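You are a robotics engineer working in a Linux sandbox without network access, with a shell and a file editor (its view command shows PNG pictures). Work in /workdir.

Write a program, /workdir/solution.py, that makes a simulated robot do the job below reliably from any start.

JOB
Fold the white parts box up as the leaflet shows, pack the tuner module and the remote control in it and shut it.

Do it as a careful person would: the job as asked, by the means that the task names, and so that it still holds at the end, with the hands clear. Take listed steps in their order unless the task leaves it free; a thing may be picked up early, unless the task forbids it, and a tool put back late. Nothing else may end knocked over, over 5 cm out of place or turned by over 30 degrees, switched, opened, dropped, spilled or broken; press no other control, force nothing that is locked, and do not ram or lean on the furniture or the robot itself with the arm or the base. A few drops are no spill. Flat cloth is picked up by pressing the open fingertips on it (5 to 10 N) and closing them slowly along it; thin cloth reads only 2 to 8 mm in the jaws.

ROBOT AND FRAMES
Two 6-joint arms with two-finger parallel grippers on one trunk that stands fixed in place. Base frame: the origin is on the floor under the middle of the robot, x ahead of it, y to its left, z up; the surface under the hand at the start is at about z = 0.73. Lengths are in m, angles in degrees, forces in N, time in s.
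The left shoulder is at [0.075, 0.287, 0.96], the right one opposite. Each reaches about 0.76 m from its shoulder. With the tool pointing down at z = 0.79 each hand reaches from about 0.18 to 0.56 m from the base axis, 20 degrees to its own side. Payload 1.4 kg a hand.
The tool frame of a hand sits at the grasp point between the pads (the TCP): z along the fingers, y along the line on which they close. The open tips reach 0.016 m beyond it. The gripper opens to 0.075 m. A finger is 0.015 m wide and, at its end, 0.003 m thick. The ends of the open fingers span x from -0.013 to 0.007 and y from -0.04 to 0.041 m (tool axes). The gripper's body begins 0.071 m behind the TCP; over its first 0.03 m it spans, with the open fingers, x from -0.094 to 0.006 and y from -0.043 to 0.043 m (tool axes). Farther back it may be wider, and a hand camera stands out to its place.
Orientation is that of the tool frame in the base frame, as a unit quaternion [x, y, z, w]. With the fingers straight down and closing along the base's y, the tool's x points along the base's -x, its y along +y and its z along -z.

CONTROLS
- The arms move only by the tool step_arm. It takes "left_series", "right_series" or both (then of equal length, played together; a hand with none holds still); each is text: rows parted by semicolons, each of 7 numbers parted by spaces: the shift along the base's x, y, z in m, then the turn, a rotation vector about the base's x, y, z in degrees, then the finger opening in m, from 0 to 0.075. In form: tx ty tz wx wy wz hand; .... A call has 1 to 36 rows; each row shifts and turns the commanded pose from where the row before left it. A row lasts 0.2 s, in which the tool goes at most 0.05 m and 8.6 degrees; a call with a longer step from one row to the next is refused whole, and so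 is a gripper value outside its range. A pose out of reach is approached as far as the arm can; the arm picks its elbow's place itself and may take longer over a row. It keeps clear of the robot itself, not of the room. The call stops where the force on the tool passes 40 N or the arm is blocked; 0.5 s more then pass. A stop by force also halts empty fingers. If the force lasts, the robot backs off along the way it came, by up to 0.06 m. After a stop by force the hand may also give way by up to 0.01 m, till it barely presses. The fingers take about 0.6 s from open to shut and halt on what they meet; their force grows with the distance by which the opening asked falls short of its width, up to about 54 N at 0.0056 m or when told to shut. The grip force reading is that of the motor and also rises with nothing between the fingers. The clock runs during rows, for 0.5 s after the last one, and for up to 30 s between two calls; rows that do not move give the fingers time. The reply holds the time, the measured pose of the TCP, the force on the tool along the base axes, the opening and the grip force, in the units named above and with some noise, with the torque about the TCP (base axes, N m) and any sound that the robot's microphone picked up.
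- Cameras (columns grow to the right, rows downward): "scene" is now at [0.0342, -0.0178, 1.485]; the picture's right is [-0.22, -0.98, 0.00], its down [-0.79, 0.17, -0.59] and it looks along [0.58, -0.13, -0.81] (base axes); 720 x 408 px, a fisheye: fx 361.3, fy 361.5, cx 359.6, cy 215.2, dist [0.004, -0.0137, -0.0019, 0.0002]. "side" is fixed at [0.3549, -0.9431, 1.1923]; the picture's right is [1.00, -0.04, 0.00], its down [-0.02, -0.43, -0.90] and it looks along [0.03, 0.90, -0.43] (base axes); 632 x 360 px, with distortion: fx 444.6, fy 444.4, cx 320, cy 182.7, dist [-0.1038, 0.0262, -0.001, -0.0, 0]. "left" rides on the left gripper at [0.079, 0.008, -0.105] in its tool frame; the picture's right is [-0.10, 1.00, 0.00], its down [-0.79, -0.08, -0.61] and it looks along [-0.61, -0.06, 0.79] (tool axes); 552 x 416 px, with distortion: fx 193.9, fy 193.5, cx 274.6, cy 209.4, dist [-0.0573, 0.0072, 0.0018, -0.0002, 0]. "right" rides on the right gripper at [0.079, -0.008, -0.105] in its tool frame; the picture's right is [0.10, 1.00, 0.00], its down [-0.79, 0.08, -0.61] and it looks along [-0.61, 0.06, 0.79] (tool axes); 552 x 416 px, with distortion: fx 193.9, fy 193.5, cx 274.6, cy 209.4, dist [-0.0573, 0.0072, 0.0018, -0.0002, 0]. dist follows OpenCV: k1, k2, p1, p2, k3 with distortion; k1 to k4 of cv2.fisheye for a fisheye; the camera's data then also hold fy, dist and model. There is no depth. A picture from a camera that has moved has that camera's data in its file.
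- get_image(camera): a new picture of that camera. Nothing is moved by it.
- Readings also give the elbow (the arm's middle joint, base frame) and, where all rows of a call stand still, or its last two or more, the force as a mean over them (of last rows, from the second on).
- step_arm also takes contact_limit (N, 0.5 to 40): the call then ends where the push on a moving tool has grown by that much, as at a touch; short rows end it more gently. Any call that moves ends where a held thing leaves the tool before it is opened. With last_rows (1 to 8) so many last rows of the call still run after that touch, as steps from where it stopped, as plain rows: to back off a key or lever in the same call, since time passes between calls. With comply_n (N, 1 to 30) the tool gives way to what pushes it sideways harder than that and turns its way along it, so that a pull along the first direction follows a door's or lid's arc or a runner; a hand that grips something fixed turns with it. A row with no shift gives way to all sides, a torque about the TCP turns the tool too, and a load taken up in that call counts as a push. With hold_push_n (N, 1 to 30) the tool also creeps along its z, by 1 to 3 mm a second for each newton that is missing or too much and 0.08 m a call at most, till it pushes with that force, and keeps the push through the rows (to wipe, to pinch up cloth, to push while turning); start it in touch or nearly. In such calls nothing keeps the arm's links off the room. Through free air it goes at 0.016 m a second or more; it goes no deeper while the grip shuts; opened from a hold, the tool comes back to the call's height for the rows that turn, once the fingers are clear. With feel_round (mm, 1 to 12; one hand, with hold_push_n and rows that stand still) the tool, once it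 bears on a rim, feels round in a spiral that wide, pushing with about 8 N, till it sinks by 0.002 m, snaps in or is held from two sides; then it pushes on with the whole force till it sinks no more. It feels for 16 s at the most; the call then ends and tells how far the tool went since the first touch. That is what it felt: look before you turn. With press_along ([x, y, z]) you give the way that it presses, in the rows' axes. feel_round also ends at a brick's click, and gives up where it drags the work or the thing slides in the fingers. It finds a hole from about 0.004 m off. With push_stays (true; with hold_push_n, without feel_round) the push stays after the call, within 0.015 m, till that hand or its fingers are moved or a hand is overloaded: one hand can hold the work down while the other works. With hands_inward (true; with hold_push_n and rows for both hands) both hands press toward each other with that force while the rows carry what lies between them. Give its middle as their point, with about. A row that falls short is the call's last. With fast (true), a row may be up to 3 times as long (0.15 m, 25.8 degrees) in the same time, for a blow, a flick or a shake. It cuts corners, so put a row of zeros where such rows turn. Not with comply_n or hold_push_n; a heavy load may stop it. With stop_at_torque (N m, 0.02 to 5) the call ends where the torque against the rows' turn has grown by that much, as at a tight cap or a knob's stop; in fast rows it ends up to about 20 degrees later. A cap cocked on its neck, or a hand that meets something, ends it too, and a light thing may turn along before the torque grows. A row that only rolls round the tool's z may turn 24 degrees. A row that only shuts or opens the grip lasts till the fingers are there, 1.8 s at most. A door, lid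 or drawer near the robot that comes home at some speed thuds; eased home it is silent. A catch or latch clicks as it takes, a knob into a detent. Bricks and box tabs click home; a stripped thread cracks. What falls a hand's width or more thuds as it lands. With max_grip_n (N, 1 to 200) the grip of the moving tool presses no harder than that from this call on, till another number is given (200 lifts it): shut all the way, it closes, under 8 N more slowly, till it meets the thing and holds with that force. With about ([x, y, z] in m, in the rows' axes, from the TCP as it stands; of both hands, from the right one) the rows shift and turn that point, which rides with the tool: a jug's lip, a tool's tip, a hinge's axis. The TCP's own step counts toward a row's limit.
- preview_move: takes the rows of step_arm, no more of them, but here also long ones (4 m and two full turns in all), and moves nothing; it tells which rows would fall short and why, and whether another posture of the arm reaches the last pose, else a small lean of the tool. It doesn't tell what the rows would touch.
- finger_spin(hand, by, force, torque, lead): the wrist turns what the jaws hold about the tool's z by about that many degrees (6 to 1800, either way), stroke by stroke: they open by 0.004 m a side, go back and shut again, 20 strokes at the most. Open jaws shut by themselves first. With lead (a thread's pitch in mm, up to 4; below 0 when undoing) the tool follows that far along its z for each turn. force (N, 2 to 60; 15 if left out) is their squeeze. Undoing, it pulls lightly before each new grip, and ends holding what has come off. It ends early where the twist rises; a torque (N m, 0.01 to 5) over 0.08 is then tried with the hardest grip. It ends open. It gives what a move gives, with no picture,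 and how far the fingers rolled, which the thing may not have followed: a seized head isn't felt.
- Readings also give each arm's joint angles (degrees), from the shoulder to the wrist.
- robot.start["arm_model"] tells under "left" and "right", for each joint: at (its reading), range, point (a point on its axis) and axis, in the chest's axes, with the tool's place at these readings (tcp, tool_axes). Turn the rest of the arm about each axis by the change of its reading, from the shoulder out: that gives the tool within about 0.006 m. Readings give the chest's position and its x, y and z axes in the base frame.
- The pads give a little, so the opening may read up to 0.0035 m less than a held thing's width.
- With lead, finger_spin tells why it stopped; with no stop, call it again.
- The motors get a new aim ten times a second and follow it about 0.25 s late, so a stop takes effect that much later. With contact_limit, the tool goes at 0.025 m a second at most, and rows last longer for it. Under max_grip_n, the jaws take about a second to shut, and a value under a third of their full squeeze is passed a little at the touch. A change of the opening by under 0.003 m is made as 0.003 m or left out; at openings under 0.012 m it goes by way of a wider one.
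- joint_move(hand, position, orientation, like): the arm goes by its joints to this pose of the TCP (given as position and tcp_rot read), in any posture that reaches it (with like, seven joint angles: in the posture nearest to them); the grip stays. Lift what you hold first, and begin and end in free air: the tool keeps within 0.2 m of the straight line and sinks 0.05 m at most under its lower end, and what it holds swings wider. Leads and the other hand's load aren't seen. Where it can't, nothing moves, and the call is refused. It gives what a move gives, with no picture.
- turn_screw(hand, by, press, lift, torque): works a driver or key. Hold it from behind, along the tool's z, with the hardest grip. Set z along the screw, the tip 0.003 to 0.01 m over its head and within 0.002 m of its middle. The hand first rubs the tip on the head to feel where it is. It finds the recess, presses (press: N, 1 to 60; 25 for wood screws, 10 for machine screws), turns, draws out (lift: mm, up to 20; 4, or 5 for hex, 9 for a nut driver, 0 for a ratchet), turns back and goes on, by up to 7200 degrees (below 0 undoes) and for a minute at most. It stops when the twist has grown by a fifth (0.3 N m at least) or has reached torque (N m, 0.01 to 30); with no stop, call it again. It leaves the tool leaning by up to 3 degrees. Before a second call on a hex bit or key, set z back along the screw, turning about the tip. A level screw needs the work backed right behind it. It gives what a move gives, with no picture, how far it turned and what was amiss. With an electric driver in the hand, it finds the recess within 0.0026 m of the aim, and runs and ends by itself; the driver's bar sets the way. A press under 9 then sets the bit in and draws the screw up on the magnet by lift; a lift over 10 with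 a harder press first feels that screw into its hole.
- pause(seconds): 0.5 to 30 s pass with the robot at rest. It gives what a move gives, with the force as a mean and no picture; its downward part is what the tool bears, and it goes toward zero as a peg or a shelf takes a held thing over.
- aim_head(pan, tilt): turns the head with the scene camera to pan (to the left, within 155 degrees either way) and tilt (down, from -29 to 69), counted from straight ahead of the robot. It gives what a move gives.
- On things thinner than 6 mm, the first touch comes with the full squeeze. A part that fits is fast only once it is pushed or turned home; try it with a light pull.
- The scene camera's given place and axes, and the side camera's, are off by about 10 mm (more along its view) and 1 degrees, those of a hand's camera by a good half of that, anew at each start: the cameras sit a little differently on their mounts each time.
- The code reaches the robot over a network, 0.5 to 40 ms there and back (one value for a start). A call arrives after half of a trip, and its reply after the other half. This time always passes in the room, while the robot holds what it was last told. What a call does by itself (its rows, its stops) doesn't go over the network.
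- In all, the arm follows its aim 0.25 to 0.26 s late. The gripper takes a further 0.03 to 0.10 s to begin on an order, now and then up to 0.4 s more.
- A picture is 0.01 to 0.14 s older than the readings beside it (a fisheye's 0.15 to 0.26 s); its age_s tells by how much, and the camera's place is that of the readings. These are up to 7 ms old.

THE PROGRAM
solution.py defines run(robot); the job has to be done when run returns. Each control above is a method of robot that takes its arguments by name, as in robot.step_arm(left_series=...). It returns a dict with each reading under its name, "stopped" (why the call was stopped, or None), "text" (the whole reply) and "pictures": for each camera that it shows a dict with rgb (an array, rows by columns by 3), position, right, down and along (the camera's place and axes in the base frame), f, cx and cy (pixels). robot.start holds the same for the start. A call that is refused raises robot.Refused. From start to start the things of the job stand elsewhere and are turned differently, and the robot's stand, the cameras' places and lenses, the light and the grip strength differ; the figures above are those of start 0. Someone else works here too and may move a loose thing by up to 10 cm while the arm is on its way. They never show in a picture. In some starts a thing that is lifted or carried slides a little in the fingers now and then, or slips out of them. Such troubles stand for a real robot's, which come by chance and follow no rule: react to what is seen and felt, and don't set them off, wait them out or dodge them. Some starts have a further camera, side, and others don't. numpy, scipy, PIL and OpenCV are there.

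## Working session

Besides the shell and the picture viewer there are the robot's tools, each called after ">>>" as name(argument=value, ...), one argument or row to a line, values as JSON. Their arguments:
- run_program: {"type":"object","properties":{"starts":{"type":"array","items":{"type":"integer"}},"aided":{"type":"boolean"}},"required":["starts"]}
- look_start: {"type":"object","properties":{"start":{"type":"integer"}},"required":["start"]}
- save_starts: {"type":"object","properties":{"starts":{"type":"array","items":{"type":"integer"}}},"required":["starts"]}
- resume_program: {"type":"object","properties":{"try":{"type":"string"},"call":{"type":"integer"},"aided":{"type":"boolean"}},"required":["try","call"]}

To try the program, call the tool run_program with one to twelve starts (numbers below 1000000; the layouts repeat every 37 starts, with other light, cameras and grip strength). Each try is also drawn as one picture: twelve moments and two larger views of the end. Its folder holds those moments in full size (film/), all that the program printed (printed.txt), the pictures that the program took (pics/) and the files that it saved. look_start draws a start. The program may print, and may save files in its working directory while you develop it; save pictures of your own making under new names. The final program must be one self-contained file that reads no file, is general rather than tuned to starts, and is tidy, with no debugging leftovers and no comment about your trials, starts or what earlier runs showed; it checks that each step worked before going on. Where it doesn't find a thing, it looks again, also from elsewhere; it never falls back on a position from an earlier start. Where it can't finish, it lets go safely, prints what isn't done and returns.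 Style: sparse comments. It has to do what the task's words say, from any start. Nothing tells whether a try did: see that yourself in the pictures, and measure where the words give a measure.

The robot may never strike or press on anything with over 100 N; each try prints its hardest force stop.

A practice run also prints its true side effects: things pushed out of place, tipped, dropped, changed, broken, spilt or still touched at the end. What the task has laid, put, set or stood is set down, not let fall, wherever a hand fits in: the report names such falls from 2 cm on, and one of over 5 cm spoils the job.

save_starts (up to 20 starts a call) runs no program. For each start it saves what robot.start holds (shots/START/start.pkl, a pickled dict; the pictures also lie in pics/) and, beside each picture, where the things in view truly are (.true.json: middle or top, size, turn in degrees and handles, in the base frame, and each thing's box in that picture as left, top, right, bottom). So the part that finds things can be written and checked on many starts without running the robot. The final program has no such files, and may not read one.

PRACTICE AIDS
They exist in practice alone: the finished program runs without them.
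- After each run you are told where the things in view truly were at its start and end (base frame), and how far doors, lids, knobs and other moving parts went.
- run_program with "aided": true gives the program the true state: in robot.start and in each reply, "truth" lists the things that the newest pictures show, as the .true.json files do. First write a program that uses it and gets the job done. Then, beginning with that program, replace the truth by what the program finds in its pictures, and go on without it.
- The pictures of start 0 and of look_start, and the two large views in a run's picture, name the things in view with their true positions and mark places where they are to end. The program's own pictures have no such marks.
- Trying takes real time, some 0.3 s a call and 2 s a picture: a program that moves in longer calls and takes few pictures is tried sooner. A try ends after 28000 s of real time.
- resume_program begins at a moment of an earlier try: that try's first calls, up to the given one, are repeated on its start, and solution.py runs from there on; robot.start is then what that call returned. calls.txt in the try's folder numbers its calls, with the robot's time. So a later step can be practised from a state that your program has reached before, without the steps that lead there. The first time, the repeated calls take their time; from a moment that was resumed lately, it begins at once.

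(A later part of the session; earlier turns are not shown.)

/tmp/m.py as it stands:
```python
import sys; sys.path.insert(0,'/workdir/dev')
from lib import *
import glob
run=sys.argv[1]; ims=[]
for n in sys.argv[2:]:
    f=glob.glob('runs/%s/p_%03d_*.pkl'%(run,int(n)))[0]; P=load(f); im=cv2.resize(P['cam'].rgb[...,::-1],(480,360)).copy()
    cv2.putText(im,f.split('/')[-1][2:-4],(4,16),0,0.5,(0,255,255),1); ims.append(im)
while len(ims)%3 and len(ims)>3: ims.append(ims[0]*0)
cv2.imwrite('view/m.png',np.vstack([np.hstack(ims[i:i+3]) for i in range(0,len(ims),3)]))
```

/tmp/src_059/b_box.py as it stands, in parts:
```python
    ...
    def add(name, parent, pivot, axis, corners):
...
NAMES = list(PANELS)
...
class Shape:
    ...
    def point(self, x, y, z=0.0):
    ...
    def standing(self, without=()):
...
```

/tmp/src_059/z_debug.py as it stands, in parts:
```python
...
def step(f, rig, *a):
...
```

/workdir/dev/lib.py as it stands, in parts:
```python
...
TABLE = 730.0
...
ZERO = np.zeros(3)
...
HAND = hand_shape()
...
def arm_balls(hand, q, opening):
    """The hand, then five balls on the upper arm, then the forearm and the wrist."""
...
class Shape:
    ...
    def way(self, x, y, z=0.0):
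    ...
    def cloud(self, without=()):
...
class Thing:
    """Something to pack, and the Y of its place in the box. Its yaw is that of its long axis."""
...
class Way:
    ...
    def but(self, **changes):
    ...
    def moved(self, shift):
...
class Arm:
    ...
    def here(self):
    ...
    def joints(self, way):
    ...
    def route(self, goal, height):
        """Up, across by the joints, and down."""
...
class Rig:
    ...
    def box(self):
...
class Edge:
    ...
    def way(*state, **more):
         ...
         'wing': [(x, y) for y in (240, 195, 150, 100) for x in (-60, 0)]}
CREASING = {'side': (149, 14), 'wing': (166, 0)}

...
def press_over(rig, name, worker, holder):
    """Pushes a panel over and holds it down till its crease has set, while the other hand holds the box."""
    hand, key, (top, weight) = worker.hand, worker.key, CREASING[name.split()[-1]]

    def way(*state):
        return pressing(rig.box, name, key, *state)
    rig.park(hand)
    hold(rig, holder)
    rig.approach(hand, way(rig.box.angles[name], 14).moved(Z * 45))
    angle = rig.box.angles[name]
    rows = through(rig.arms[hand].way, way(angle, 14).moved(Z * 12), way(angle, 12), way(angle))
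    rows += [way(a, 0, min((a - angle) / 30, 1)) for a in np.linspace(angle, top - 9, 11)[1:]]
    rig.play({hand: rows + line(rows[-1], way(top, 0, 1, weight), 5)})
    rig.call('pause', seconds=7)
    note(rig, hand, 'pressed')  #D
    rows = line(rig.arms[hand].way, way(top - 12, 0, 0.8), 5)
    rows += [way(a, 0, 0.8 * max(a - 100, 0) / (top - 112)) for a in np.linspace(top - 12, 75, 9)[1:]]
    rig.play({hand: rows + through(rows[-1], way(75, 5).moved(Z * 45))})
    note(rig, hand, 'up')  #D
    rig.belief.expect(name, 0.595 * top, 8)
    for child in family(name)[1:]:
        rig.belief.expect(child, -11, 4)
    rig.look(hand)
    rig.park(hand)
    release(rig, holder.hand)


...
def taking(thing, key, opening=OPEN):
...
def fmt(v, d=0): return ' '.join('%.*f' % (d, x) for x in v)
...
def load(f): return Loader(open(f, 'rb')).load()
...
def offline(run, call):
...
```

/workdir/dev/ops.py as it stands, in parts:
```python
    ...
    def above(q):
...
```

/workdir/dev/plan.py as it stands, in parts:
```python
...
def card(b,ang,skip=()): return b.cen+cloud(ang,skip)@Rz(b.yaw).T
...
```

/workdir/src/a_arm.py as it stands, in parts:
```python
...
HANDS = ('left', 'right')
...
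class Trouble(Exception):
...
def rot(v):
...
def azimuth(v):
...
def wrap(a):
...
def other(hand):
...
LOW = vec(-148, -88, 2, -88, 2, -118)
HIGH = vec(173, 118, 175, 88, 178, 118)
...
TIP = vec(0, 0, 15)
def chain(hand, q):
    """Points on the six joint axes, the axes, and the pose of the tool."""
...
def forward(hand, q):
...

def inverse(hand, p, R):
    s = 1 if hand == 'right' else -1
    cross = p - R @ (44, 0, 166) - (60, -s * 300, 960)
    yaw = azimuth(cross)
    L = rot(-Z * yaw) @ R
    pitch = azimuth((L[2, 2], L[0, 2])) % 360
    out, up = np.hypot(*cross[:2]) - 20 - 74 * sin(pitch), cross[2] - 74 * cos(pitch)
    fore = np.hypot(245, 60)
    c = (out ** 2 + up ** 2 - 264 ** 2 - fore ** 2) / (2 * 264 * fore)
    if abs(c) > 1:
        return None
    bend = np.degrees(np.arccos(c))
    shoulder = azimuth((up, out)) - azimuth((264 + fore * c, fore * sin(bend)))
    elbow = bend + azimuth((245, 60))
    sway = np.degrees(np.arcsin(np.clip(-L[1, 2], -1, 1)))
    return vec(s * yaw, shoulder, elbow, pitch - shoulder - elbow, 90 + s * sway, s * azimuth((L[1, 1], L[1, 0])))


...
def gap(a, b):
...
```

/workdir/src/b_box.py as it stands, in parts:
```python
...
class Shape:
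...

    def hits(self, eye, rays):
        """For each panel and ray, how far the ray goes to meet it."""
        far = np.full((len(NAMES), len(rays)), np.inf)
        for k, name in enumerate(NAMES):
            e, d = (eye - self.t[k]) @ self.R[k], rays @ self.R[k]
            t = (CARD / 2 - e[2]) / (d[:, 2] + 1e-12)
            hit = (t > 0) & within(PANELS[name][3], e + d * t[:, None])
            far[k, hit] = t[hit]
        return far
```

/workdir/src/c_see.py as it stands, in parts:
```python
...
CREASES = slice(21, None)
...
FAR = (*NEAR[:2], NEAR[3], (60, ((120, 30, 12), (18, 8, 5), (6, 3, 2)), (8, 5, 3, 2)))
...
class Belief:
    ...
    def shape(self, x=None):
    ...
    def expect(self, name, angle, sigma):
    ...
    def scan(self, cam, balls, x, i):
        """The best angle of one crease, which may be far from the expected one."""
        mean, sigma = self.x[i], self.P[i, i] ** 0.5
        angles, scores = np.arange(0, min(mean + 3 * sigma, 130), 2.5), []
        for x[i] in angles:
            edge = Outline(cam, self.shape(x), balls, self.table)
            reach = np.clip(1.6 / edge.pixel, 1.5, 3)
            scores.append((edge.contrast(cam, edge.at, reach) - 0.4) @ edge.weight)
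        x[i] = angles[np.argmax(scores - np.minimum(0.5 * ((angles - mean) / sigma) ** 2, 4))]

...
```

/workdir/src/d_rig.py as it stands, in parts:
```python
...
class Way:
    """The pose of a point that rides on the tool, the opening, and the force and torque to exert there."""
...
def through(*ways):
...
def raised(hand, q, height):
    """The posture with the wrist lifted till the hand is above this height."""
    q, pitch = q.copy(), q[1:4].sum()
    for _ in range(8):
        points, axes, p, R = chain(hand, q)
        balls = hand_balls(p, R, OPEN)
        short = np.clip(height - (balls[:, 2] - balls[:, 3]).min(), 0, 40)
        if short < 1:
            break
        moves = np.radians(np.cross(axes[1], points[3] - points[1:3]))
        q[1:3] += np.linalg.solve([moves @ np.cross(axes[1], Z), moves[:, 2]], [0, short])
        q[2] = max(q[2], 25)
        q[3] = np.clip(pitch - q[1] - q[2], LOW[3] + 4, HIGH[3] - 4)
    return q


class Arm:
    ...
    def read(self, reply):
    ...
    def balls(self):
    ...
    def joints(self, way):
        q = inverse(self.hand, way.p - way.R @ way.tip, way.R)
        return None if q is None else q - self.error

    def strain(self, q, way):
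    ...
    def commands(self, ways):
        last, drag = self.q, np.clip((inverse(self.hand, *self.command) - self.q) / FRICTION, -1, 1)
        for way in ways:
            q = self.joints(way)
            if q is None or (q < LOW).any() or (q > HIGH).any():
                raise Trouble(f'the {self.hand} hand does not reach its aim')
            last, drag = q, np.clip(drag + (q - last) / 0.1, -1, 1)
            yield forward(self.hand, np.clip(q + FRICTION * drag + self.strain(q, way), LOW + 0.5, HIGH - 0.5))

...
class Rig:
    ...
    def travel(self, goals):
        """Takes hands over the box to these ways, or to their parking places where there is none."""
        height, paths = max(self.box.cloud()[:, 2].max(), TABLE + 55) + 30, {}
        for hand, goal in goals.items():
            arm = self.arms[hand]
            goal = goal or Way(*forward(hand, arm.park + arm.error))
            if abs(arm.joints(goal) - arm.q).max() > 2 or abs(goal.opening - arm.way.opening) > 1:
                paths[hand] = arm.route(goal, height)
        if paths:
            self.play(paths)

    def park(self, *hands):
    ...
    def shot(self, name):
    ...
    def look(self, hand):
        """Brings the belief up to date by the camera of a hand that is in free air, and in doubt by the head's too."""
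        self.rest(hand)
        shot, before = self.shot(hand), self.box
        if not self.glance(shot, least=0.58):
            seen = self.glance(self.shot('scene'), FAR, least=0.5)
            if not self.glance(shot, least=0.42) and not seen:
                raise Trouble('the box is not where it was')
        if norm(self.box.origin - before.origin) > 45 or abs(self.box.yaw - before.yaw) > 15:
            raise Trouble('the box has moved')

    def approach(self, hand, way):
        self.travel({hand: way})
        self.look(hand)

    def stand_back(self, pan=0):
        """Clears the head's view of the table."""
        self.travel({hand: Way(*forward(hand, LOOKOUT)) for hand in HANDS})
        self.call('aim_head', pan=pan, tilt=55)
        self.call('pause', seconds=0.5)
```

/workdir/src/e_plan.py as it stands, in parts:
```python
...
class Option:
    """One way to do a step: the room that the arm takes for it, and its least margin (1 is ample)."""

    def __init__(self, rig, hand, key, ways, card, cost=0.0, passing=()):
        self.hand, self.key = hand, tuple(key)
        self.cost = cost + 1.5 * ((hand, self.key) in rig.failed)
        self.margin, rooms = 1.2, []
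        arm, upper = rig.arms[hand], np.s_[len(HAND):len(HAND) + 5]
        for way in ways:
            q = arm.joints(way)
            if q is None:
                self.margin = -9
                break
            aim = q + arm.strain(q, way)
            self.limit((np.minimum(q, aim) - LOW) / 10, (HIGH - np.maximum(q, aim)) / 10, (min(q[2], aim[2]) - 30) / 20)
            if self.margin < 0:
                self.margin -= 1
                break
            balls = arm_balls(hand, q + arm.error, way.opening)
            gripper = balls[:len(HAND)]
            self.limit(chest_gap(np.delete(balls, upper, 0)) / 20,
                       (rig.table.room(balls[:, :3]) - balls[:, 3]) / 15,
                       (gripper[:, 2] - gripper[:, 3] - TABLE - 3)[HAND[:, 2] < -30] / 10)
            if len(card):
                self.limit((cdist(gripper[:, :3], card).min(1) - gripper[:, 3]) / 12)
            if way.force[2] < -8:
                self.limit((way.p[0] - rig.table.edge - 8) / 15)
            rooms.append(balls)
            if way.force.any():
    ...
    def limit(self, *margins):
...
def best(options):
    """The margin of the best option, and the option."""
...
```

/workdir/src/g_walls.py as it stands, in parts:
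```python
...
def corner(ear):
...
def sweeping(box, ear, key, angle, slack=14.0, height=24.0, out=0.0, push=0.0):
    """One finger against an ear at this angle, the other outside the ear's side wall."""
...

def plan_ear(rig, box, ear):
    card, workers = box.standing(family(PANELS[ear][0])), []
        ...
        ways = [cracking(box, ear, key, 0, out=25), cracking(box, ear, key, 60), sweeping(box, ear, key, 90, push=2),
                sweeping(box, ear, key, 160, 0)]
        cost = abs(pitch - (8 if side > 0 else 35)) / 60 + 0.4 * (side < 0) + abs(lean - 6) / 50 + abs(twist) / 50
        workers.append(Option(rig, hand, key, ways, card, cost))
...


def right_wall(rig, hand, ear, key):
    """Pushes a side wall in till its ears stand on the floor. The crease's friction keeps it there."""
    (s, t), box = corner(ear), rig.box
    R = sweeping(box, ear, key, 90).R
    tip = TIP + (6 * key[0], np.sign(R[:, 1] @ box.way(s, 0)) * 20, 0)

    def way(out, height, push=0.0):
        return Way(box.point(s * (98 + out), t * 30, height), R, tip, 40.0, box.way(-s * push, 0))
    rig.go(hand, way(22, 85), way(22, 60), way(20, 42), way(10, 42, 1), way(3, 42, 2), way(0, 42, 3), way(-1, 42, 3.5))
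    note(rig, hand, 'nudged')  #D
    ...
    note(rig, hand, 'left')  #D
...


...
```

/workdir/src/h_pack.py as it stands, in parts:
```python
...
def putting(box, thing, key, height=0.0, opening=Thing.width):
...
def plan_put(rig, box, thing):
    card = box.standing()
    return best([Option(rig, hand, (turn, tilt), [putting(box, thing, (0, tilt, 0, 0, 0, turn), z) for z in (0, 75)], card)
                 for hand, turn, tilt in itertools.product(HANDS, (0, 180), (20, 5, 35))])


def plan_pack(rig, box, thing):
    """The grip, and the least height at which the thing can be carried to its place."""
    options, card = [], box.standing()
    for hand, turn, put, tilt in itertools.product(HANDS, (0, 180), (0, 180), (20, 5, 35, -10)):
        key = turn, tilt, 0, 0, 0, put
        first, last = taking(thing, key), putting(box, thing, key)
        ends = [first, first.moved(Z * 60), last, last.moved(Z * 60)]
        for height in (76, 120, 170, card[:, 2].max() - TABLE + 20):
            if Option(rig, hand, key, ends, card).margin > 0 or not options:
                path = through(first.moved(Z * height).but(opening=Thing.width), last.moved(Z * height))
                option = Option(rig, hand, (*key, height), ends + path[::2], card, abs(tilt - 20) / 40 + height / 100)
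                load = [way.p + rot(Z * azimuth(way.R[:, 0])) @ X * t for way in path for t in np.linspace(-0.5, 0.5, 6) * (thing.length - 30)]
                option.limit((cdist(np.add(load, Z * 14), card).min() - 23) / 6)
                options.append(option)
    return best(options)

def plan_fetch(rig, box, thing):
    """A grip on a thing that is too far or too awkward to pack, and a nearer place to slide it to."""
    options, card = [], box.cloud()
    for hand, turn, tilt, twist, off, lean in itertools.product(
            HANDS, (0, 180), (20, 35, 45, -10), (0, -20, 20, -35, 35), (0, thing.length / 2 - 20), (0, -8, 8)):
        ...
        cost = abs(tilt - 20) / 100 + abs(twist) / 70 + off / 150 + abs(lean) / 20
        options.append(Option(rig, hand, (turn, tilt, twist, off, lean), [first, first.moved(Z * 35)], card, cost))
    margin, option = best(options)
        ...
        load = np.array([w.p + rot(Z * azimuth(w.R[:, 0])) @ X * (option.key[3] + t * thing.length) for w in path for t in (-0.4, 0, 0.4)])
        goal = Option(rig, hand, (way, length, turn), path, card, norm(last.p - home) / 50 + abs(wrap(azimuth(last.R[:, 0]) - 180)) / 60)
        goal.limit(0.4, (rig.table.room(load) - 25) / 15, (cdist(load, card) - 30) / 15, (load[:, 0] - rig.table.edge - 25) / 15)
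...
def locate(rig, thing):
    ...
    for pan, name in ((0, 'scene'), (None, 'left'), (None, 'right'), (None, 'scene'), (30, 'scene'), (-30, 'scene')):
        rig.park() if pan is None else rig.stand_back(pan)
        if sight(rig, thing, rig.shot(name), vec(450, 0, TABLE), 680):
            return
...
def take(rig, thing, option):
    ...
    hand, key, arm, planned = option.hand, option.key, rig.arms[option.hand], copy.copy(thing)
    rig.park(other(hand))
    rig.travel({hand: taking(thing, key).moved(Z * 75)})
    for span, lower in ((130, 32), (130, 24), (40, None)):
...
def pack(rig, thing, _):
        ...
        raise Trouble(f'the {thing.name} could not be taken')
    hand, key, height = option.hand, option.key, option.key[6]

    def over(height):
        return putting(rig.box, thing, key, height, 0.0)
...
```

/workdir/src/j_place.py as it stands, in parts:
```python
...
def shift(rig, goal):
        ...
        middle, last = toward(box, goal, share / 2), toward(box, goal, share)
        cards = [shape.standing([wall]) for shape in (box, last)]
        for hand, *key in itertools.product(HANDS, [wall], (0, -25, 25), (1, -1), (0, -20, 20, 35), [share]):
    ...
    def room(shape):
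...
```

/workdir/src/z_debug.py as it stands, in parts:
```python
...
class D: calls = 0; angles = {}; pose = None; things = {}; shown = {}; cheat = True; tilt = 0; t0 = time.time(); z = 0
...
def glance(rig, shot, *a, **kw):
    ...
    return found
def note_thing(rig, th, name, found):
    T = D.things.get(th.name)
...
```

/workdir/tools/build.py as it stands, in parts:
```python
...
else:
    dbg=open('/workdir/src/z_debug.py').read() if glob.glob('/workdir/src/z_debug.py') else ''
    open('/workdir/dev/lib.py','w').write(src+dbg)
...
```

View /workdir/view/m.png

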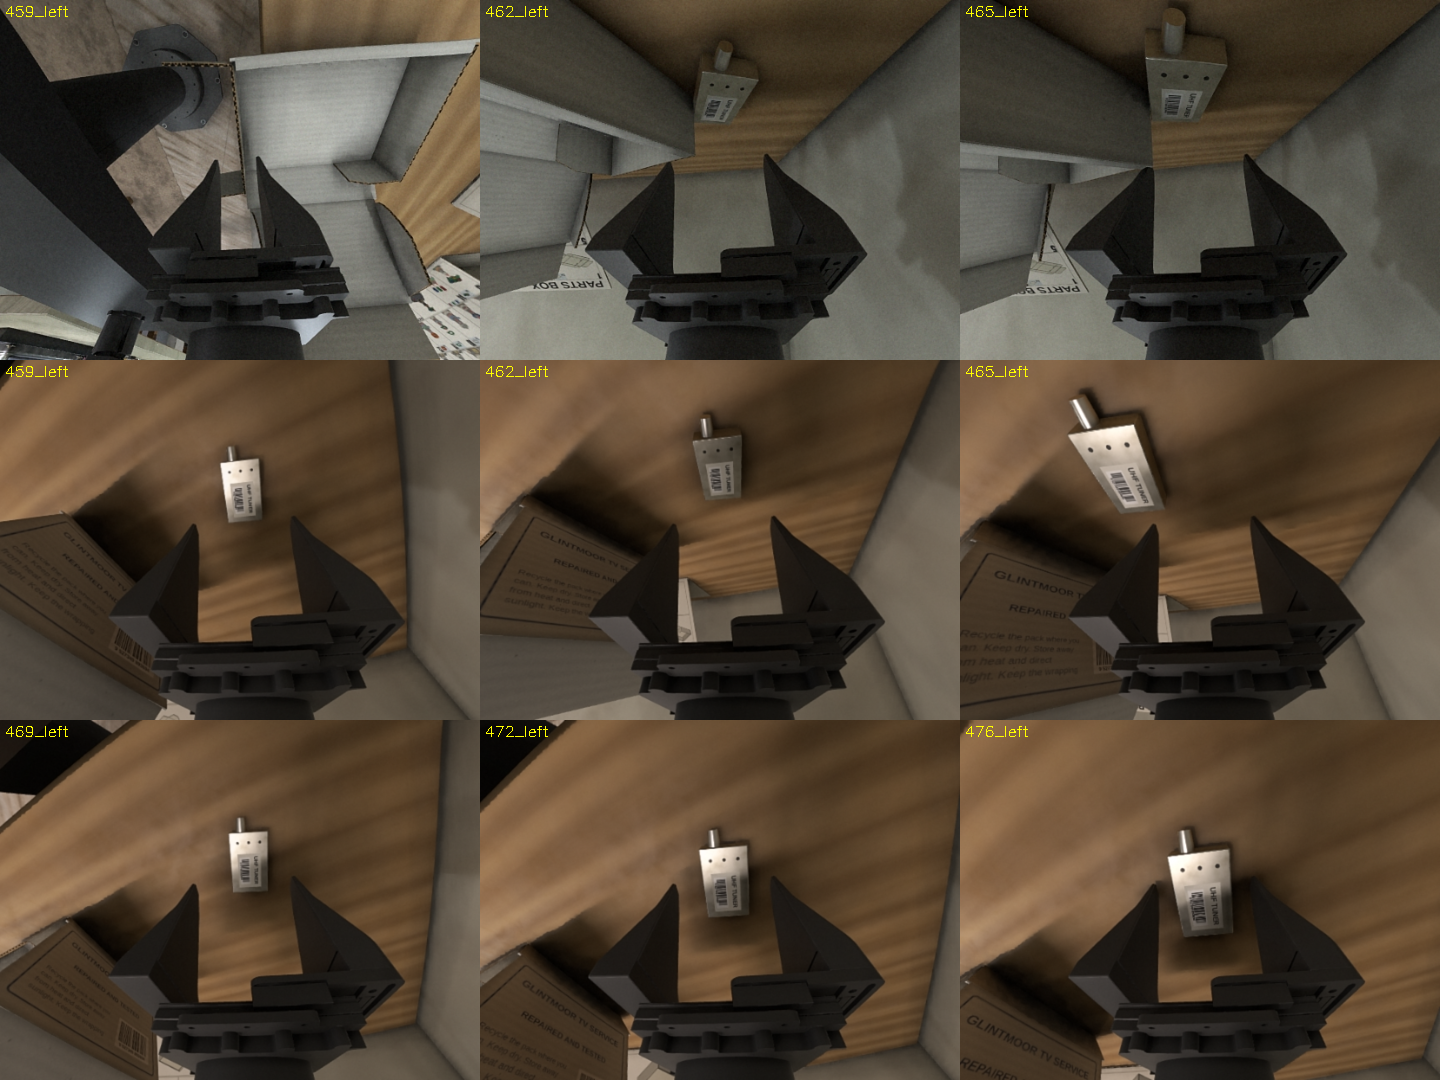

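```bash
cd /workdir && cat > /tmp/r.py <<'E'
import sys; sys.path.insert(0,'/workdir/dev')
from lib import *
rig=offline('061_start55',458); th=rig.things[0]; arm=rig.arms['left']; box=rig.box
goal=taking(th,(180,45,20,0,0)).moved(Z*75); h=box.cloud()[:,2].max()+30; print(h-TABLE, box.angles)
for w in arm.route(goal,h):
    q=arm.joints(w)+arm.error; b=arm_balls('left',q,w.opening); d=cdist(b[:,:3],box.cloud()).min(1)-b[:,3]; i=d.argmin()
    print(fmt((w.p-box.origin)@box.axes),'q',fmt(q),'gap %.0f'%d[i],i,len(HAND))
E
python /tmp/r.py; grep -E "^4(0|1|2|3)[0-9] |^   4[23]" runs/061_start55/log.txt | cut -c1-200 | tail -12
```

```text
237.53667953335162 {'front': np.float64(88.49574745125513), 'top': np.float64(77.24016555187835), 'inner': np.float64(99.7355863832311), 'back': np.float64(43.95093483042516), 'lid': np.float64(18.418458058358304), 'flap': np.float64(42.675350779249534), 'right side': np.float64(89.40059293660836), 'right front ear': np.float64(90.20312518890614), 'right back ear': np.float64(101.45968455654325), 'right wing': np.float64(101.86239772444084), 'left side': np.float64(88.67015935274605), 'left front ear': np.float64(90.0), 'left back ear': np.float64(87.13854313755695), 'left wing': np.float64(99.9629234324967)}
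92 6 152 q 54 39 75 65 91 -37 gap 53 32 52
89 9 193 q 54 38 67 73 91 -37 gap 76 32 52
91 8 234 q 54 36 60 80 91 -37 gap 105 32 52
70 4 255 q 51 38 52 84 90 -36 gap 130 33 52
25 -6 255 q 45 43 44 84 89 -34 gap 131 33 52
-21 -23 256 q 39 48 35 84 88 -32 gap 145 33 52
-47 -31 257 q 36 51 29 84 88 -31 gap 153 33 52
-121 -11 39 q 33 79 25 61 87 -30 gap -0 19 52
-140 -31 40 q 30 79 25 59 87 -29 gap -7 15 52
-158 -52 41 q 27 79 25 57 86 -27 gap 11 21 52
-175 -74 42 q 25 79 25 56 86 -26 gap 26 21 52
-192 -97 43 q 22 79 25 54 85 -25 gap 43 21 52
-207 -122 45 q 19 79 25 52 85 -24 gap 63 21 52
-221 -147 47 q 16 79 25 51 84 -23 gap 85 27 52
-234 -173 49 q 13 79 25 49 84 -22 gap 109 27 52
-245 -201 51 q 10 79 25 47 83 -21 gap 134 27 52
-256 -229 53 q 7 79 25 46 83 -20 gap 160 27 52
-265 -258 56 q 4 79 25 44 82 -19 gap 186 27 52
-272 -288 59 q 1 79 25 42 82 -18 gap 213 27 52
-278 -318 62 q -2 79 25 41 81 -17 gap 241 27 52
-282 -349 65 q -5 79 25 39 81 -16 gap 268 27 52
-285 -380 68 q -8 79 25 37 80 -15 gap 293 54 52
-286 -412 72 q -11 79 25 36 80 -14 gap 301 54 52
-286 -444 76 q -14 79 25 34 79 -13 gap 308 53 52
-283 -477 80 q -17 79 25 32 79 -12 gap 314 53 52
-270 -471 78 q -17 66 47 23 79 -12 gap 327 52 52
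405 shifted | l tip 97 -1 35 err 0 -1 -1 F 0 0 2 g 2.4 | | box moved -60 -41 8 tilt 0
408 == lift the lid (right, right wing, 50, 1, 58) (left, 0 -10 3, 50, 40, 45) 0.46 at 414 -4 179 |
418 bent | r tip 88 141 76 err 1 1 1 F -0 -0 1 g 2.2 | back 8 lid 49
419 upright | r tip 89 116 113 err 2 7 -5 F 0 -4 3 g 2.2 | back 51 lid 9
421 let go | r tip 78 122 167 err -0 1 -1 F -0 -1 5 g 30.1 | back 19 lid 20
   423 VISION right False 0.51 5.5 1.5 0.7 {'RFear': '90/-83', 'RBear': '102/-83', 'back': '12/19', 'lid': '12/20'}
   424 VISION scene True 0.59 5.1 1.4 0.9 {'RFear': '90/-83', 'RBear': '102/-83', 'back': '12/19', 'lid': '25/20'}
   424 VISION right True 0.71 4.2 1.1 0.8 {'RFear': '90/-83', 'RBear': '102/-83'}
   435 VISION scene True 0.79 3.0 2.3 0.2 {'RFear': '90/-82', 'RBear': '102/-83'}
435 == raise the back wall (right, 0, 1, 12) (left, 35 10 3, 90, 25, 90) 0.17 at 453 39 190 | | box moved 40 42 11 tilt 0
   439 VISION left True 0.68 4.4 -0.6 0.5 {'RFear': '90/-82', 'RBear': '102/-83'}
```

```bash
cd /workdir && sed -n '464,474p;514,519p' runs/061_start71/calls.txt | tr '\n' ';'; cat > /tmp/r.py <<'E'
import sys; sys.path.insert(0,'/workdir/dev')
from lib import *
rig=offline('061_start71',466); th=rig.things[0]; arm=rig.arms['left']; box=rig.box; print(th.p,th.yaw)
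goal=taking(th,(180,-10,0,0,0)).moved(Z*75); h=box.cloud()[:,2].max()+30; print(h-TABLE)
for w in arm.route(goal,h):
    q=arm.joints(w)+arm.error; b=arm_balls('left',q,w.opening); d=cdist(b[:,:3],box.cloud()).min(1)-b[:,3]; i=d.argmin()
    print(fmt((w.p-box.origin)@box.axes),'q',fmt(q),'gap %.0f'%d[i],i)
for n in (459,462,465,469,472,476,497):
    import glob; P=load(glob.glob('runs/061_start71/p_%03d*'%n)[0]); print(n,P['pose'],P['angles']['back'],P['angles']['lid'])
rig=offline('061_start55',425); a=rig.arms['left']; print(a.q,a.way.p,a.way.force, a.here().p)
w=a.way.but(force=ZERO); up=-w.R[:,2]; print(a.joints(w.moved(Z*8+up*70)))
E
python /tmp/r.py; python /tmp/m.py 061_start71 497 514 518 519 529 532
```

```text
464 908.3 s joint_move;465 908.3 s get_image;466 909.4 s step_arm;467 913.4 s step_arm;468 914.1 s joint_move;469 914.2 s get_image;470 915.3 s step_arm;471 916.0 s joint_move;472 916.0 s get_image;473 917.7 s step_arm;474 918.9 s step_arm;514 971.6 s get_image;515 974.5 s step_arm;516 980.2 s step_arm;517 981.0 s joint_move;518 981.0 s get_image;519 981.1 s get_image;[334.2 250.5 730. ] -20.999999999999993
236.49287815167463
-3 301 135 q -1 10 121 31 82 -22 gap 62 33
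-5 301 181 q -1 6 114 42 82 -22 gap 80 19
-14 300 228 q -1 2 107 53 82 -22 gap 94 13
-23 300 252 q -1 -0 104 58 82 -22 gap 102 3
-30 289 253 q 2 4 100 65 84 -19 gap 91 3
-39 278 253 q 5 7 95 71 86 -16 gap 82 3
-47 268 253 q 8 11 92 76 88 -13 gap 73 3
-56 259 252 q 11 15 88 82 90 -10 gap 64 3
-54 253 228 q 12 19 90 80 91 -9 gap 46 13
-49 252 182 q 12 22 96 71 91 -9 gap 13 33
-50 252 137 q 12 26 102 62 91 -9 gap -4 33
-58 254 93 q 12 29 108 53 91 -9 gap 1 33
-55 253 78 q 12 29 108 53 91 -9 gap 1 33
459 [388.  11.   1.] 42.8 20.0
462 [388.  11.   1.] 42.8 20.0
465 [388.  11.   1.] 42.8 20.0
469 [383. -86.   1.] 38.3 21.5
472 [383. -86.   1.] 38.3 21.5
476 [383. -86.   1.] 38.3 21.5
497 [383. -86.   1.] 38.3 21.5
[ 28.3  71.3  50.6  68.   49.3 -58.9] [413.5   7.2 733. ] [  0.   0. -18.] [414.2   9.2 730.6]
[ 23.4  74.   30.7  89.2  49.8 -65.1]
```

View /workdir/view/m.png

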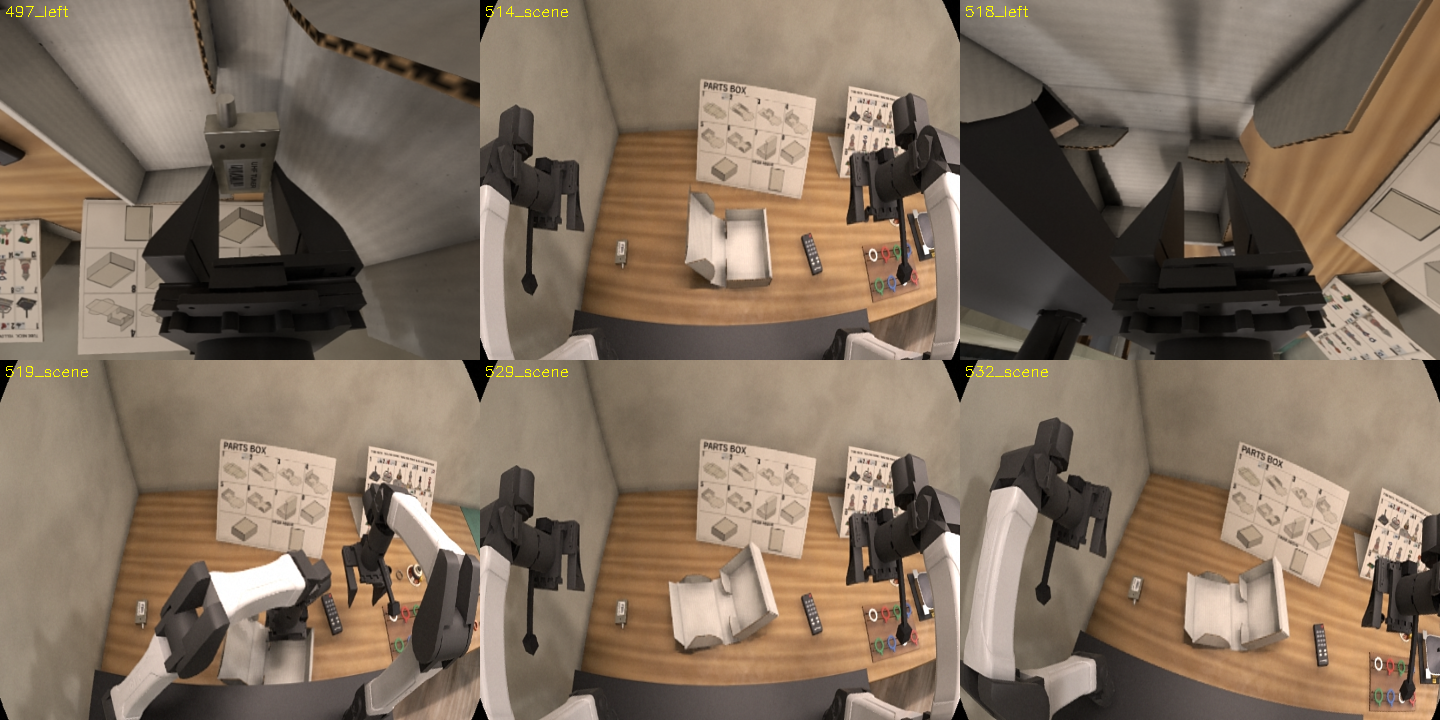

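```bash
cd /workdir && ls view | head -50; python - <<'E'
import sys; sys.path.insert(0,'/workdir/dev')
from lib import *
P=load('runs/061_start71/p_514_scene.pkl'); im=P['cam'].rgb[...,::-1]
a=cv2.resize(im[80:235,320:515],None,fx=5,fy=5,interpolation=cv2.INTER_LANCZOS4)
cv2.imwrite('view/m.png',a)
E
```

```text
S.pkl
a.png
b.png
m.png
```

View /workdir/view/m.png

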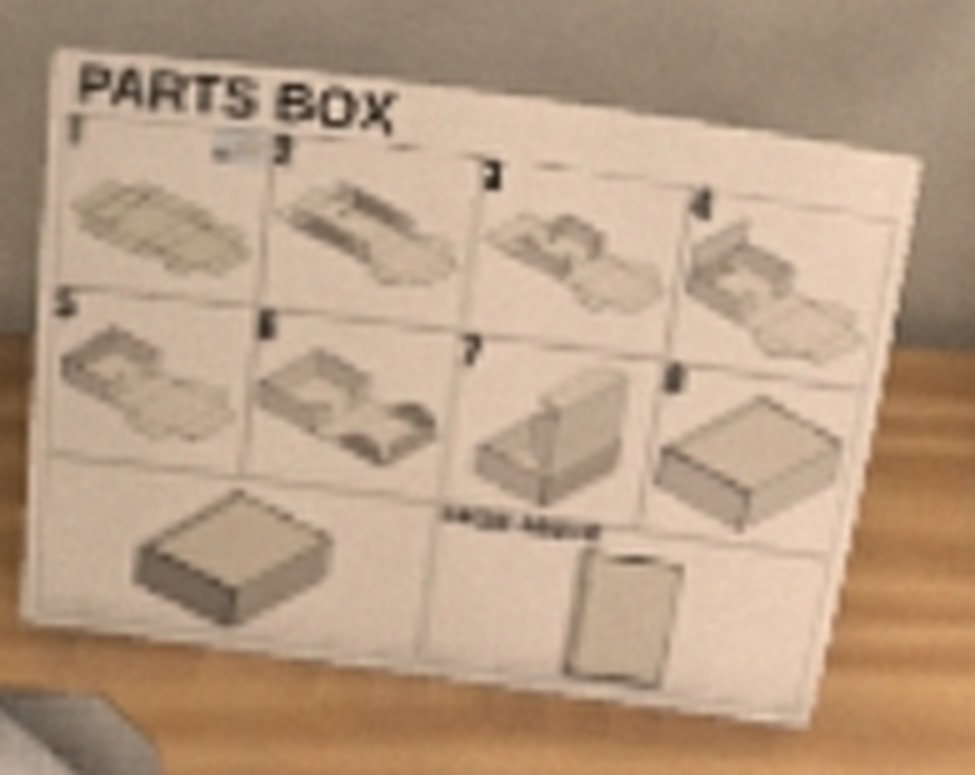

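```bash
cd /workdir && for s in 37 41 55 71; do echo "-- $s"; grep -E "== bend|pinch from" runs/061_start$s/log.txt | awk '/==/{printf "\n%s %s %s %s %s %s %s %s %s: ",$5,$6,$7,$8,$9,$10,$11,$12,$13; next}{n=split($0,a,"|"); printf "[%s>%s%s]",$4,a[3],(n>3?"*":"")}'; echo; done
```

```text
-- 37

the right side (right, 45, 1, 12) 0.75 at: [0> Rside 20][20> Rside 30][31> Rside 43][43> Rside 66]
the left side (left, 45, 1, 25) 0.86 at: [-0> Lside 13][13> Lside 23 *][23> Lside 32][32> Lside 43][43> Lside 66]
top of the front wall (left, 0, 1, 25): [-0> top 6][4> top 9 *][8> top 12 *][10>]
the right wing (right, 10, -1, -12) 0.95 at: [0>][0> *][1>][1>][1> *][1>][1> Rwing 25][25> Rwing 41][41> Rwing 69]
the left wing (right, 0, 1, 0) 1.20 at: [0> Lwing 17][17> Lwing 32 *][32> Lwing 66]
the flap (right, -40, -1, 0) 1.20 at 390: [0>][-0> flap 17 *][17> flap 34][35> flap 39 *][40> flap 44]
-- 41

the left side (right, 45, 1, 25) 1.13 at: [0>][1> *][1> Lside 16][17> Lside 29][29> Lside 42][43> Lside 66]
the right side (left, 45, 1, 25) 0.83 at: [0> Rside 9][8> Rside 19][19> Rside 28 *][27> Rside 36 *][35> Rside 62]
top of the front wall (right, 0, -1, 25): [-0> top 6 inner -2][4> top 9 *][7> top 11 *][10>][10>][11>][11>]
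the left wing (left, 0, -1, 0) 0.91 at: [0> Lwing 15][16> Lwing 32][33> Lwing 65]
the right wing (left, 0, 1, 0) 1.20 at: [0> Rwing 11][11> Rwing 22 *][22> Rwing 37][37> Rwing 68]
the flap (left, 40, 1, 0) 1.20 at 396: [0> flap 12][12> flap 25][26> flap 40][40> flap 44 *]
-- 55

the right side (left, 45, -1, 25) 1.15 at: [0> Rside 22][23> Rside 34][35> Rside 62]
the left side (left, 45, 1, 25) 0.85 at: [0> Lside 8][8> Lside 23][23> Lside 33 *][33> Lside 60]
top of the front wall (left, 0, 1, 25): [0> inner 2 top 6][7> inner 4 top 9 *]
the right wing (right, 0, -1, -12) 0.25 at: [-0> Rwing 25][27> Rwing 65 *]
the left wing (right, 0, 1, 0) 1.14 at: [0> Lwing 18][19> Lwing 35][35> Lwing 67]
the flap (right, 0, -1, 25) 1.20 at 473: [0> flap 26][26> flap 43 *]
-- 71

the right side (right, 0, -1, 0) 1.20 at: [-0> Rside 3][4> *][5> Rside 6][8> Rside 20][22> Rside 29 *][31> Rside 38][37> Rside 62]
the left side (left, 0, -1, 25) 0.83 at: [0>][1> Lside 20 *][20> Lside 32][32> Lside 44 *][44> Lside 67]
top of the front wall (right, 0, -1, 25): [-0> top 6 inner -2 *][4> top 9][7> top 11 *][10>]
the right wing (left, 0, 1, 0) 1.20 at: [-0> Rwing 25][25> Rwing 40][40> Rwing 68]
the left wing (left, 0, 1, -12) 0.83 at: [0> Lwing 25][25> Lwing 41][41> Lwing 72]
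the flap (left, 40, 1, 0) 1.20 at 389: [0> flap 26][26> flap 43]
```

```bash
cd /workdir && grep -A32 "== bend up the right wing" runs/061_start37/log.txt | cut -c1-130 | sed 's/{.*//' | head -24; grep -A4 "== bend up the left side" runs/061_start41/log.txt | cut -c1-130;  grep -A4 "== bend up the right side" runs/061_start71/log.txt | cut -c1-130
```

```text
315 == bend up the right wing (right, 10, -1, -12) 0.95 at 397 -3 179 |
   319 VISION right True 0.84 -6.8 -7.4 -0.8 
   322 VISION right True 0.76 -6.7 -7.5 -0.8 
326 pinch from 0 inset 19 top 60 end 59 wait 0.0 | r tip 73 223 75 err 0 -0 0 F 0 1 1 g 75.0 |
   328 VISION right True 0.83 -7.0 -6.3 -0.1 
   331 VISION right True 0.76 -7.2 -6.4 -0.1 
335 pinch from 0 inset 19 top 61 end 59 wait 0.0 | r tip 73 221 75 err 0 -2 0 F 1 2 2 g 74.7 | | box moved -3 -1 -1 tilt 0
   337 VISION right True 0.84 -6.1 -7.9 -0.5 
   340 VISION right True 0.76 -6.2 -8.0 -0.6 
344 pinch from 1 inset 19 top 62 end 59 wait 0.0 | r tip 73 223 74 err -0 -0 -1 F 1 1 3 g 75.0 |
   346 VISION right True 0.85 -6.4 -6.9 -0.5 
   349 VISION right True 0.74 -6.7 -7.2 -0.6 
353 pinch from 1 inset 19 top 62 end 59 wait 0.0 | r tip 73 223 75 err 0 -0 0 F 0 1 1 g 74.7 |
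   355 VISION right True 0.84 -6.9 -7.1 -0.5 
   358 VISION right True 0.74 -6.9 -7.0 -0.6 
362 pinch from 1 inset 19 top 62 end 59 wait 0.0 | r tip 73 224 76 err 0 1 1 F 0 1 1 g 74.7 | | box moved -3 -2 0 tilt 0
   364 VISION right True 0.84 -5.7 -7.1 -0.7 
   367 VISION right True 0.73 -5.9 -7.3 -0.7 
371 pinch from 1 inset 19 top 62 end 59 wait 0.0 | r tip 74 222 76 err 1 -1 1 F 1 1 2 g 74.4 |
   373 VISION right True 0.83 -6.1 -6.6 -0.7 
   376 VISION right True 0.73 -6.2 -6.7 -0.7 
380 pinch from 1 inset 19 top 61 end 59 wait 0.0 | r tip 75 222 75 err 2 -1 -0 F 1 2 3 g 75.0 | Rwing 25
   382 VISION right True 0.84 -6.8 -6.6 -0.7 
   385 VISION right True 0.78 -7.0 -7.0 -0.7 
7 == bend up the left side (right, 45, 1, 25) 1.13 at 424 13 355 |
17 pinch from 0 inset 11 top 53 end 63 wait 0.0 | r tip -86 -47 74 err 0 -2 -1 F -2 -1 5 g 74.7 |
26 pinch from 1 inset 11 top 53 end 63 wait 0.0 | r tip -86 -46 74 err -0 -1 -1 F -1 -1 5 g 75.0 | | box moved -3 0 -1 tilt 0
35 pinch from 1 inset 11 top 53 end 63 wait 0.0 | r tip -86 -46 74 err -0 -1 -1 F -2 -1 5 g 75.0 | Lside 16
44 pinch from 17 inset 12 top 71 end 58 wait 0.0 | r tip -83 -46 74 err 1 -1 -1 F -2 -2 6 g 75.0 | Lside 29
7 == bend up the right side (right, 0, -1, 0) 1.20 at 308 6 333 |
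17 pinch from -0 inset 11 top 52 end 63 wait 0.0 | r tip 86 -0 73 err 1 -0 -2 F 0 0 3 g 74.9 | Rside 3
26 pinch from 4 inset 11 top 56 end 62 wait 0.0 | r tip 86 -1 73 err 0 -1 -2 F 1 0 3 g 74.9 | | box moved 3 -1 0 tilt 0
35 pinch from 5 inset 11 top 58 end 62 wait 0.0 | r tip 85 -1 74 err -0 -1 -1 F 1 0 4 g 74.9 | Rside 6
44 pinch from 8 inset 11 top 60 end 61 wait 0.0 | r tip 85 -1 73 err -0 -1 -2 F 1 0 4 g 74.9 | Rside 20
```

```bash
cd /workdir && python - <<'E'
import re
def sub(f,*pairs):
    s=open('src/'+f).read()
    for a,b in pairs:
        assert a in s,(f,a)
        s=s.replace(a,b)
    open('src/'+f,'w').write(s)
sub('a_arm.py',
("""    c = (out ** 2 + up ** 2 - 264 ** 2 - fore ** 2) / (2 * 264 * fore)
    if abs(c) > 1:
        return None
""","""    c = np.clip((out ** 2 + up ** 2 - 264 ** 2 - fore ** 2) / (2 * 264 * fore), -1, 0.997)
"""),
("def inverse(hand, p, R):\n","def inverse(hand, p, R):\n    \"\"\"The joint angles for a pose, or for the outstretched arm where it is too far.\"\"\"\n"))
sub('b_box.py',
("    def hits(self, eye, rays):","""    def shadow(self, without=()):
        \"\"\"What stands and all below it, for a hand that comes from above.\"\"\"
        points = np.concatenate([self.standing(without) - Z * drop for drop in range(0, 240, 30)])
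        return points[points[:, 2] > TABLE + 6]

    def hits(self, eye, rays):"""))
sub('d_rig.py',
("    for _ in range(8):\n        points, axes, p, R = chain(hand, q)","    for _ in range(12):\n        points, axes, p, R = chain(hand, q)"),
("""        q[1:3] += np.linalg.solve([moves @ np.cross(axes[1], Z), moves[:, 2]], [0, short])
        q[2] = max(q[2], 25)
""","""        step = np.linalg.solve([moves @ np.cross(axes[1], Z), moves[:, 2]], [0, short])
        q[1:3] += step if q[2] + step[1] > 30 else (short / moves[0, 2], 0)
"""),
("""        q = inverse(self.hand, way.p - way.R @ way.tip, way.R)
        return None if q is None else q - self.error
""","""        return inverse(self.hand, way.p - way.R @ way.tip, way.R) - self.error
"""),
("""            q = self.joints(way)
            if q is None or (q < LOW).any() or (q > HIGH).any():
""","""            q = np.clip(self.joints(way), LOW, HIGH)
            p, R = forward(self.hand, q + self.error)
            if norm(p + R @ way.tip - way.p) > 20:
"""),
("""                paths[hand] = arm.route(goal, height)
""","""                paths[hand] = arm.route(goal, height)
                note_route(self, hand, paths[hand])  #D
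"""))
sub('e_plan.py',
("""            if q is None:
                self.margin = -9
                break
""",""))
sub('g_walls.py',
("CREASING = {'side': (149, 14), 'wing': (166, 0)}","CREASING = {'side': (146, 10), 'wing': (166, 0)}"),
("rig.belief.expect(child, -11, 4)","rig.belief.expect(child, -7, 10)"),
('''def plan_ear(rig, box, ear):''','''def righting(box, ear, key, out, height, push=0.0):
    """The outer finger against the ear's side wall."""
    (s, t), R = corner(ear), sweeping(box, ear, key, 90).R
    tip = TIP + (6 * key[0], np.sign(R[:, 1] @ box.way(s, 0)) * 20, 0)
    return Way(box.point(s * (98 + out), t * min(30, 36 - key[1] * 0.4), height), R, tip, 40.0, box.way(-s * push, 0))


def plan_ear(rig, box, ear):'''),
("sweeping(box, ear, key, 160, 0)]\n","sweeping(box, ear, key, 160, 0)] + [righting(box, ear, key, -1, 42, 3.5)] * ('back' in ear)\n"),
("""    (s, t), box = corner(ear), rig.box
    R = sweeping(box, ear, key, 90).R
    tip = TIP + (6 * key[0], np.sign(R[:, 1] @ box.way(s, 0)) * 20, 0)

    def way(out, height, push=0.0):
        return Way(box.point(s * (98 + out), t * 30, height), R, tip, 40.0, box.way(-s * push, 0))
""","""    way = functools.partial(righting, rig.box, ear, key)
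"""))
sub('c_see.py',
("angles, scores = np.arange(0, min(mean + 3 * sigma, 130), 2.5), []",
 "least = -90 if 'ear' in NAMES[i - CREASES.start + 1] else 0\n        angles, scores = np.arange(least, min(mean + 3 * sigma, 130), 2.5), []"))
sub('h_pack.py',
("""    card = box.standing()
    return best([Option(rig, hand, (turn, tilt), [putting(box, thing, (0, tilt, 0, 0, 0, turn), z) for z in (0, 75)], card)
                 for hand, turn, tilt in itertools.product(HANDS, (0, 180), (20, 5, 35))])
""","""    card = box.standing()
    margin, option = best([Option(rig, hand, (turn, tilt), [putting(box, thing, (0, tilt, 0, 0, 0, turn), z) for z in (0, 75)], card)
                           for hand, turn, tilt in itertools.product(HANDS, (0, 180), (20, 5, 35))])
    return min(margin, (norm((card - thing.p)[:, :2], axis=1).min() - 62) / 40), option
"""),
("""    options, card = [], box.standing()
    for hand, turn, put, tilt""","""    options, card, shadow = [], box.standing(), box.shadow()
    for hand, turn, put, tilt"""),
("""        ends = [first, first.moved(Z * 60), last, last.moved(Z * 60)]
        for height in (76, 120, 170, card[:, 2].max() - TABLE + 20):
            if Option(rig, hand, key, ends, card).margin > 0 or not options:
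                path = through(first.moved(Z * height).but(opening=Thing.width), last.moved(Z * height))
                option = Option(rig, hand, (*key, height), ends + path[::2], card, abs(tilt - 20) / 40 + height / 100)
                load = [way.p + rot(Z * azimuth(way.R[:, 0])) @ X * t for way in path for t in np.linspace(-0.5, 0.5, 6) * (thing.length - 30)]
                option.limit((cdist(np.add(load, Z * 14), card).min() - 23) / 6)
                options.append(option)
""","""        ends = min(Option(rig, hand, key, [first, first.moved(Z * 60)], shadow, spare=10).margin,
                   Option(rig, hand, key, [last, last.moved(Z * 60)], card).margin)
        for height in (76, 120, 170, card[:, 2].max() - TABLE + 20) if ends > 0 or not options else ():
            path = through(first.moved(Z * height).but(opening=Thing.width), last.moved(Z * height))
            option = Option(rig, hand, (*key, height), path[::2], card, abs(tilt - 20) / 40 + height / 100, spare=10)
            load = [way.p + rot(Z * azimuth(way.R[:, 0])) @ X * t for way in path for t in np.linspace(-0.5, 0.5, 6) * (thing.length - 30)]
            option.limit(ends, (cdist(np.add(load, Z * 14), card).min() - 23) / 6)
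            options.append(option)
"""),
("    options, card = [], box.cloud()\n","    options, card = [], np.r_[box.cloud(), box.shadow()]\n"),
("[first, first.moved(Z * 35)], card, cost))","[first, first.moved(Z * 35)], card, cost, spare=10))"),
("abs(wrap(azimuth(last.R[:, 0]) - 180)) / 60)","abs(wrap(azimuth(last.R[:, 0]) - 180)) / 60, spare=10)"),
("    rig.park(other(hand))\n    rig.travel({hand: taking(thing, key).moved(Z * 75)})","    rig.park()\n    rig.travel({hand: taking(thing, key).moved(Z * 75)})"),
("""    hand, key, height = option.hand, option.key, option.key[6]
""","""    hand, key, height = option.hand, option.key, option.key[6]
    rig.watch()
"""))
sub('e_plan.py',
("cost=0.0, passing=()):","cost=0.0, passing=(), spare=0.0):"),
("self.limit((cdist(gripper[:, :3], card).min(1) - gripper[:, 3]) / 12)","self.limit((cdist(balls[:, :3], card).min(1) - balls[:, 3] - spare) / 12)"))
sub('d_rig.py',
("""                raise Trouble('the box is not where it was')
        if norm(self.box.origin - before.origin) > 45 or abs(self.box.yaw - before.yaw) > 15:
            raise Trouble('the box has moved')
""","""                raise Trouble('the box is not where it was')
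        self.compare(before, 45)

    def watch(self):
        \"\"\"Makes sure by the head's camera that the box has stayed.\"\"\"
        before = self.box
        self.glance(self.shot('scene'), FAR, least=0.5)
        self.compare(before, 15)

    def compare(self, before, most):
        if norm(self.box.origin - before.origin) > most or abs(self.box.yaw - before.yaw) > most / 3:
            raise Trouble('the box has moved')
"""))
sub('j_place.py',("cards = [shape.standing([wall]) for shape in (box, last)]","cards = [shape.shadow([wall]) for shape in (box, last)]"))
sub('z_debug.py',("def note_thing(","""def note_route(rig, hand, ways):
    arm = rig.arms[hand]; cloud = rig.box.cloud(); gaps = []
    for w in ways:
        b = arm_balls(hand, arm.joints(w) + arm.error, w.opening)
        gaps.append([(cdist(b[:, :3], cloud).min(1) - b[:, 3]).min(), (rig.table.room(b[:, :3]) - b[:, 3]).min() if rig.table else 99, gap(b, rig.arms[other(hand)].balls())])
    gaps = np.array(gaps)
    if gaps.min() < 12: print('  ', D.calls, 'ROUTE', hand, 'gaps', fmt(gaps.min(0)), 'at', gaps.argmin(0), 'of', len(gaps))
def note_thing("""))
E
grep -n "is None" src/*.py | cut -c1-140; python tools/build.py lib; sed -i "s/rig=offline('061_start71',466)/rig=offline('061_start55',458)/; s/(180,-10,0,0,0)/(180,45,20,0,0)/; /^for n in/,\$d" /tmp/r.py; python /tmp/r.py | awk 'NR%3==0'
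```

```text
src/c_see.py:195:        x = self.x if x is None else x
src/c_see.py:208:        error = (self.x if x is None else x)[SLOTS[name]]
src/h_pack.py:74:        rig.park() if pan is None else rig.stand_back(pan)
src/h_pack.py:90:        if norm(thing.p - planned.p) > 50 or abs(thing.yaw - planned.yaw) > 20 or lower is None and norm(thing.p - last) > 
src/j_place.py:121:            if failed is None:
src/j_place.py:132:        if goal is None:
src/z_debug.py:49:    if D.pose is None: return found
92 6 152 q 54 39 75 65 91 -37 gap 53 32
73 -0 255 q 51 37 54 83 90 -36 gap 133 33
-43 -61 256 q 33 42 45 77 87 -30 gap 174 33
-114 -127 256 q 22 45 40 72 85 -25 gap 179 1
-159 -189 255 q 13 48 37 68 84 -22 gap 200 1
-195 -262 254 q 4 50 35 62 82 -19 gap 248 1
-219 -343 253 q -5 52 34 57 81 -16 gap 313 1
-230 -430 251 q -14 53 35 50 79 -13 gap 336 52
-256 -468 161 q -17 61 42 33 79 -12 gap 332 52Traceback (most recent call last):
  File "<stdin>", line 48, in <module>
  File "<stdin>", line 5, in sub
AssertionError: ('g_walls.py', "CREASING = {'side': (149, 14), 'wing': (166, 0)}")
```

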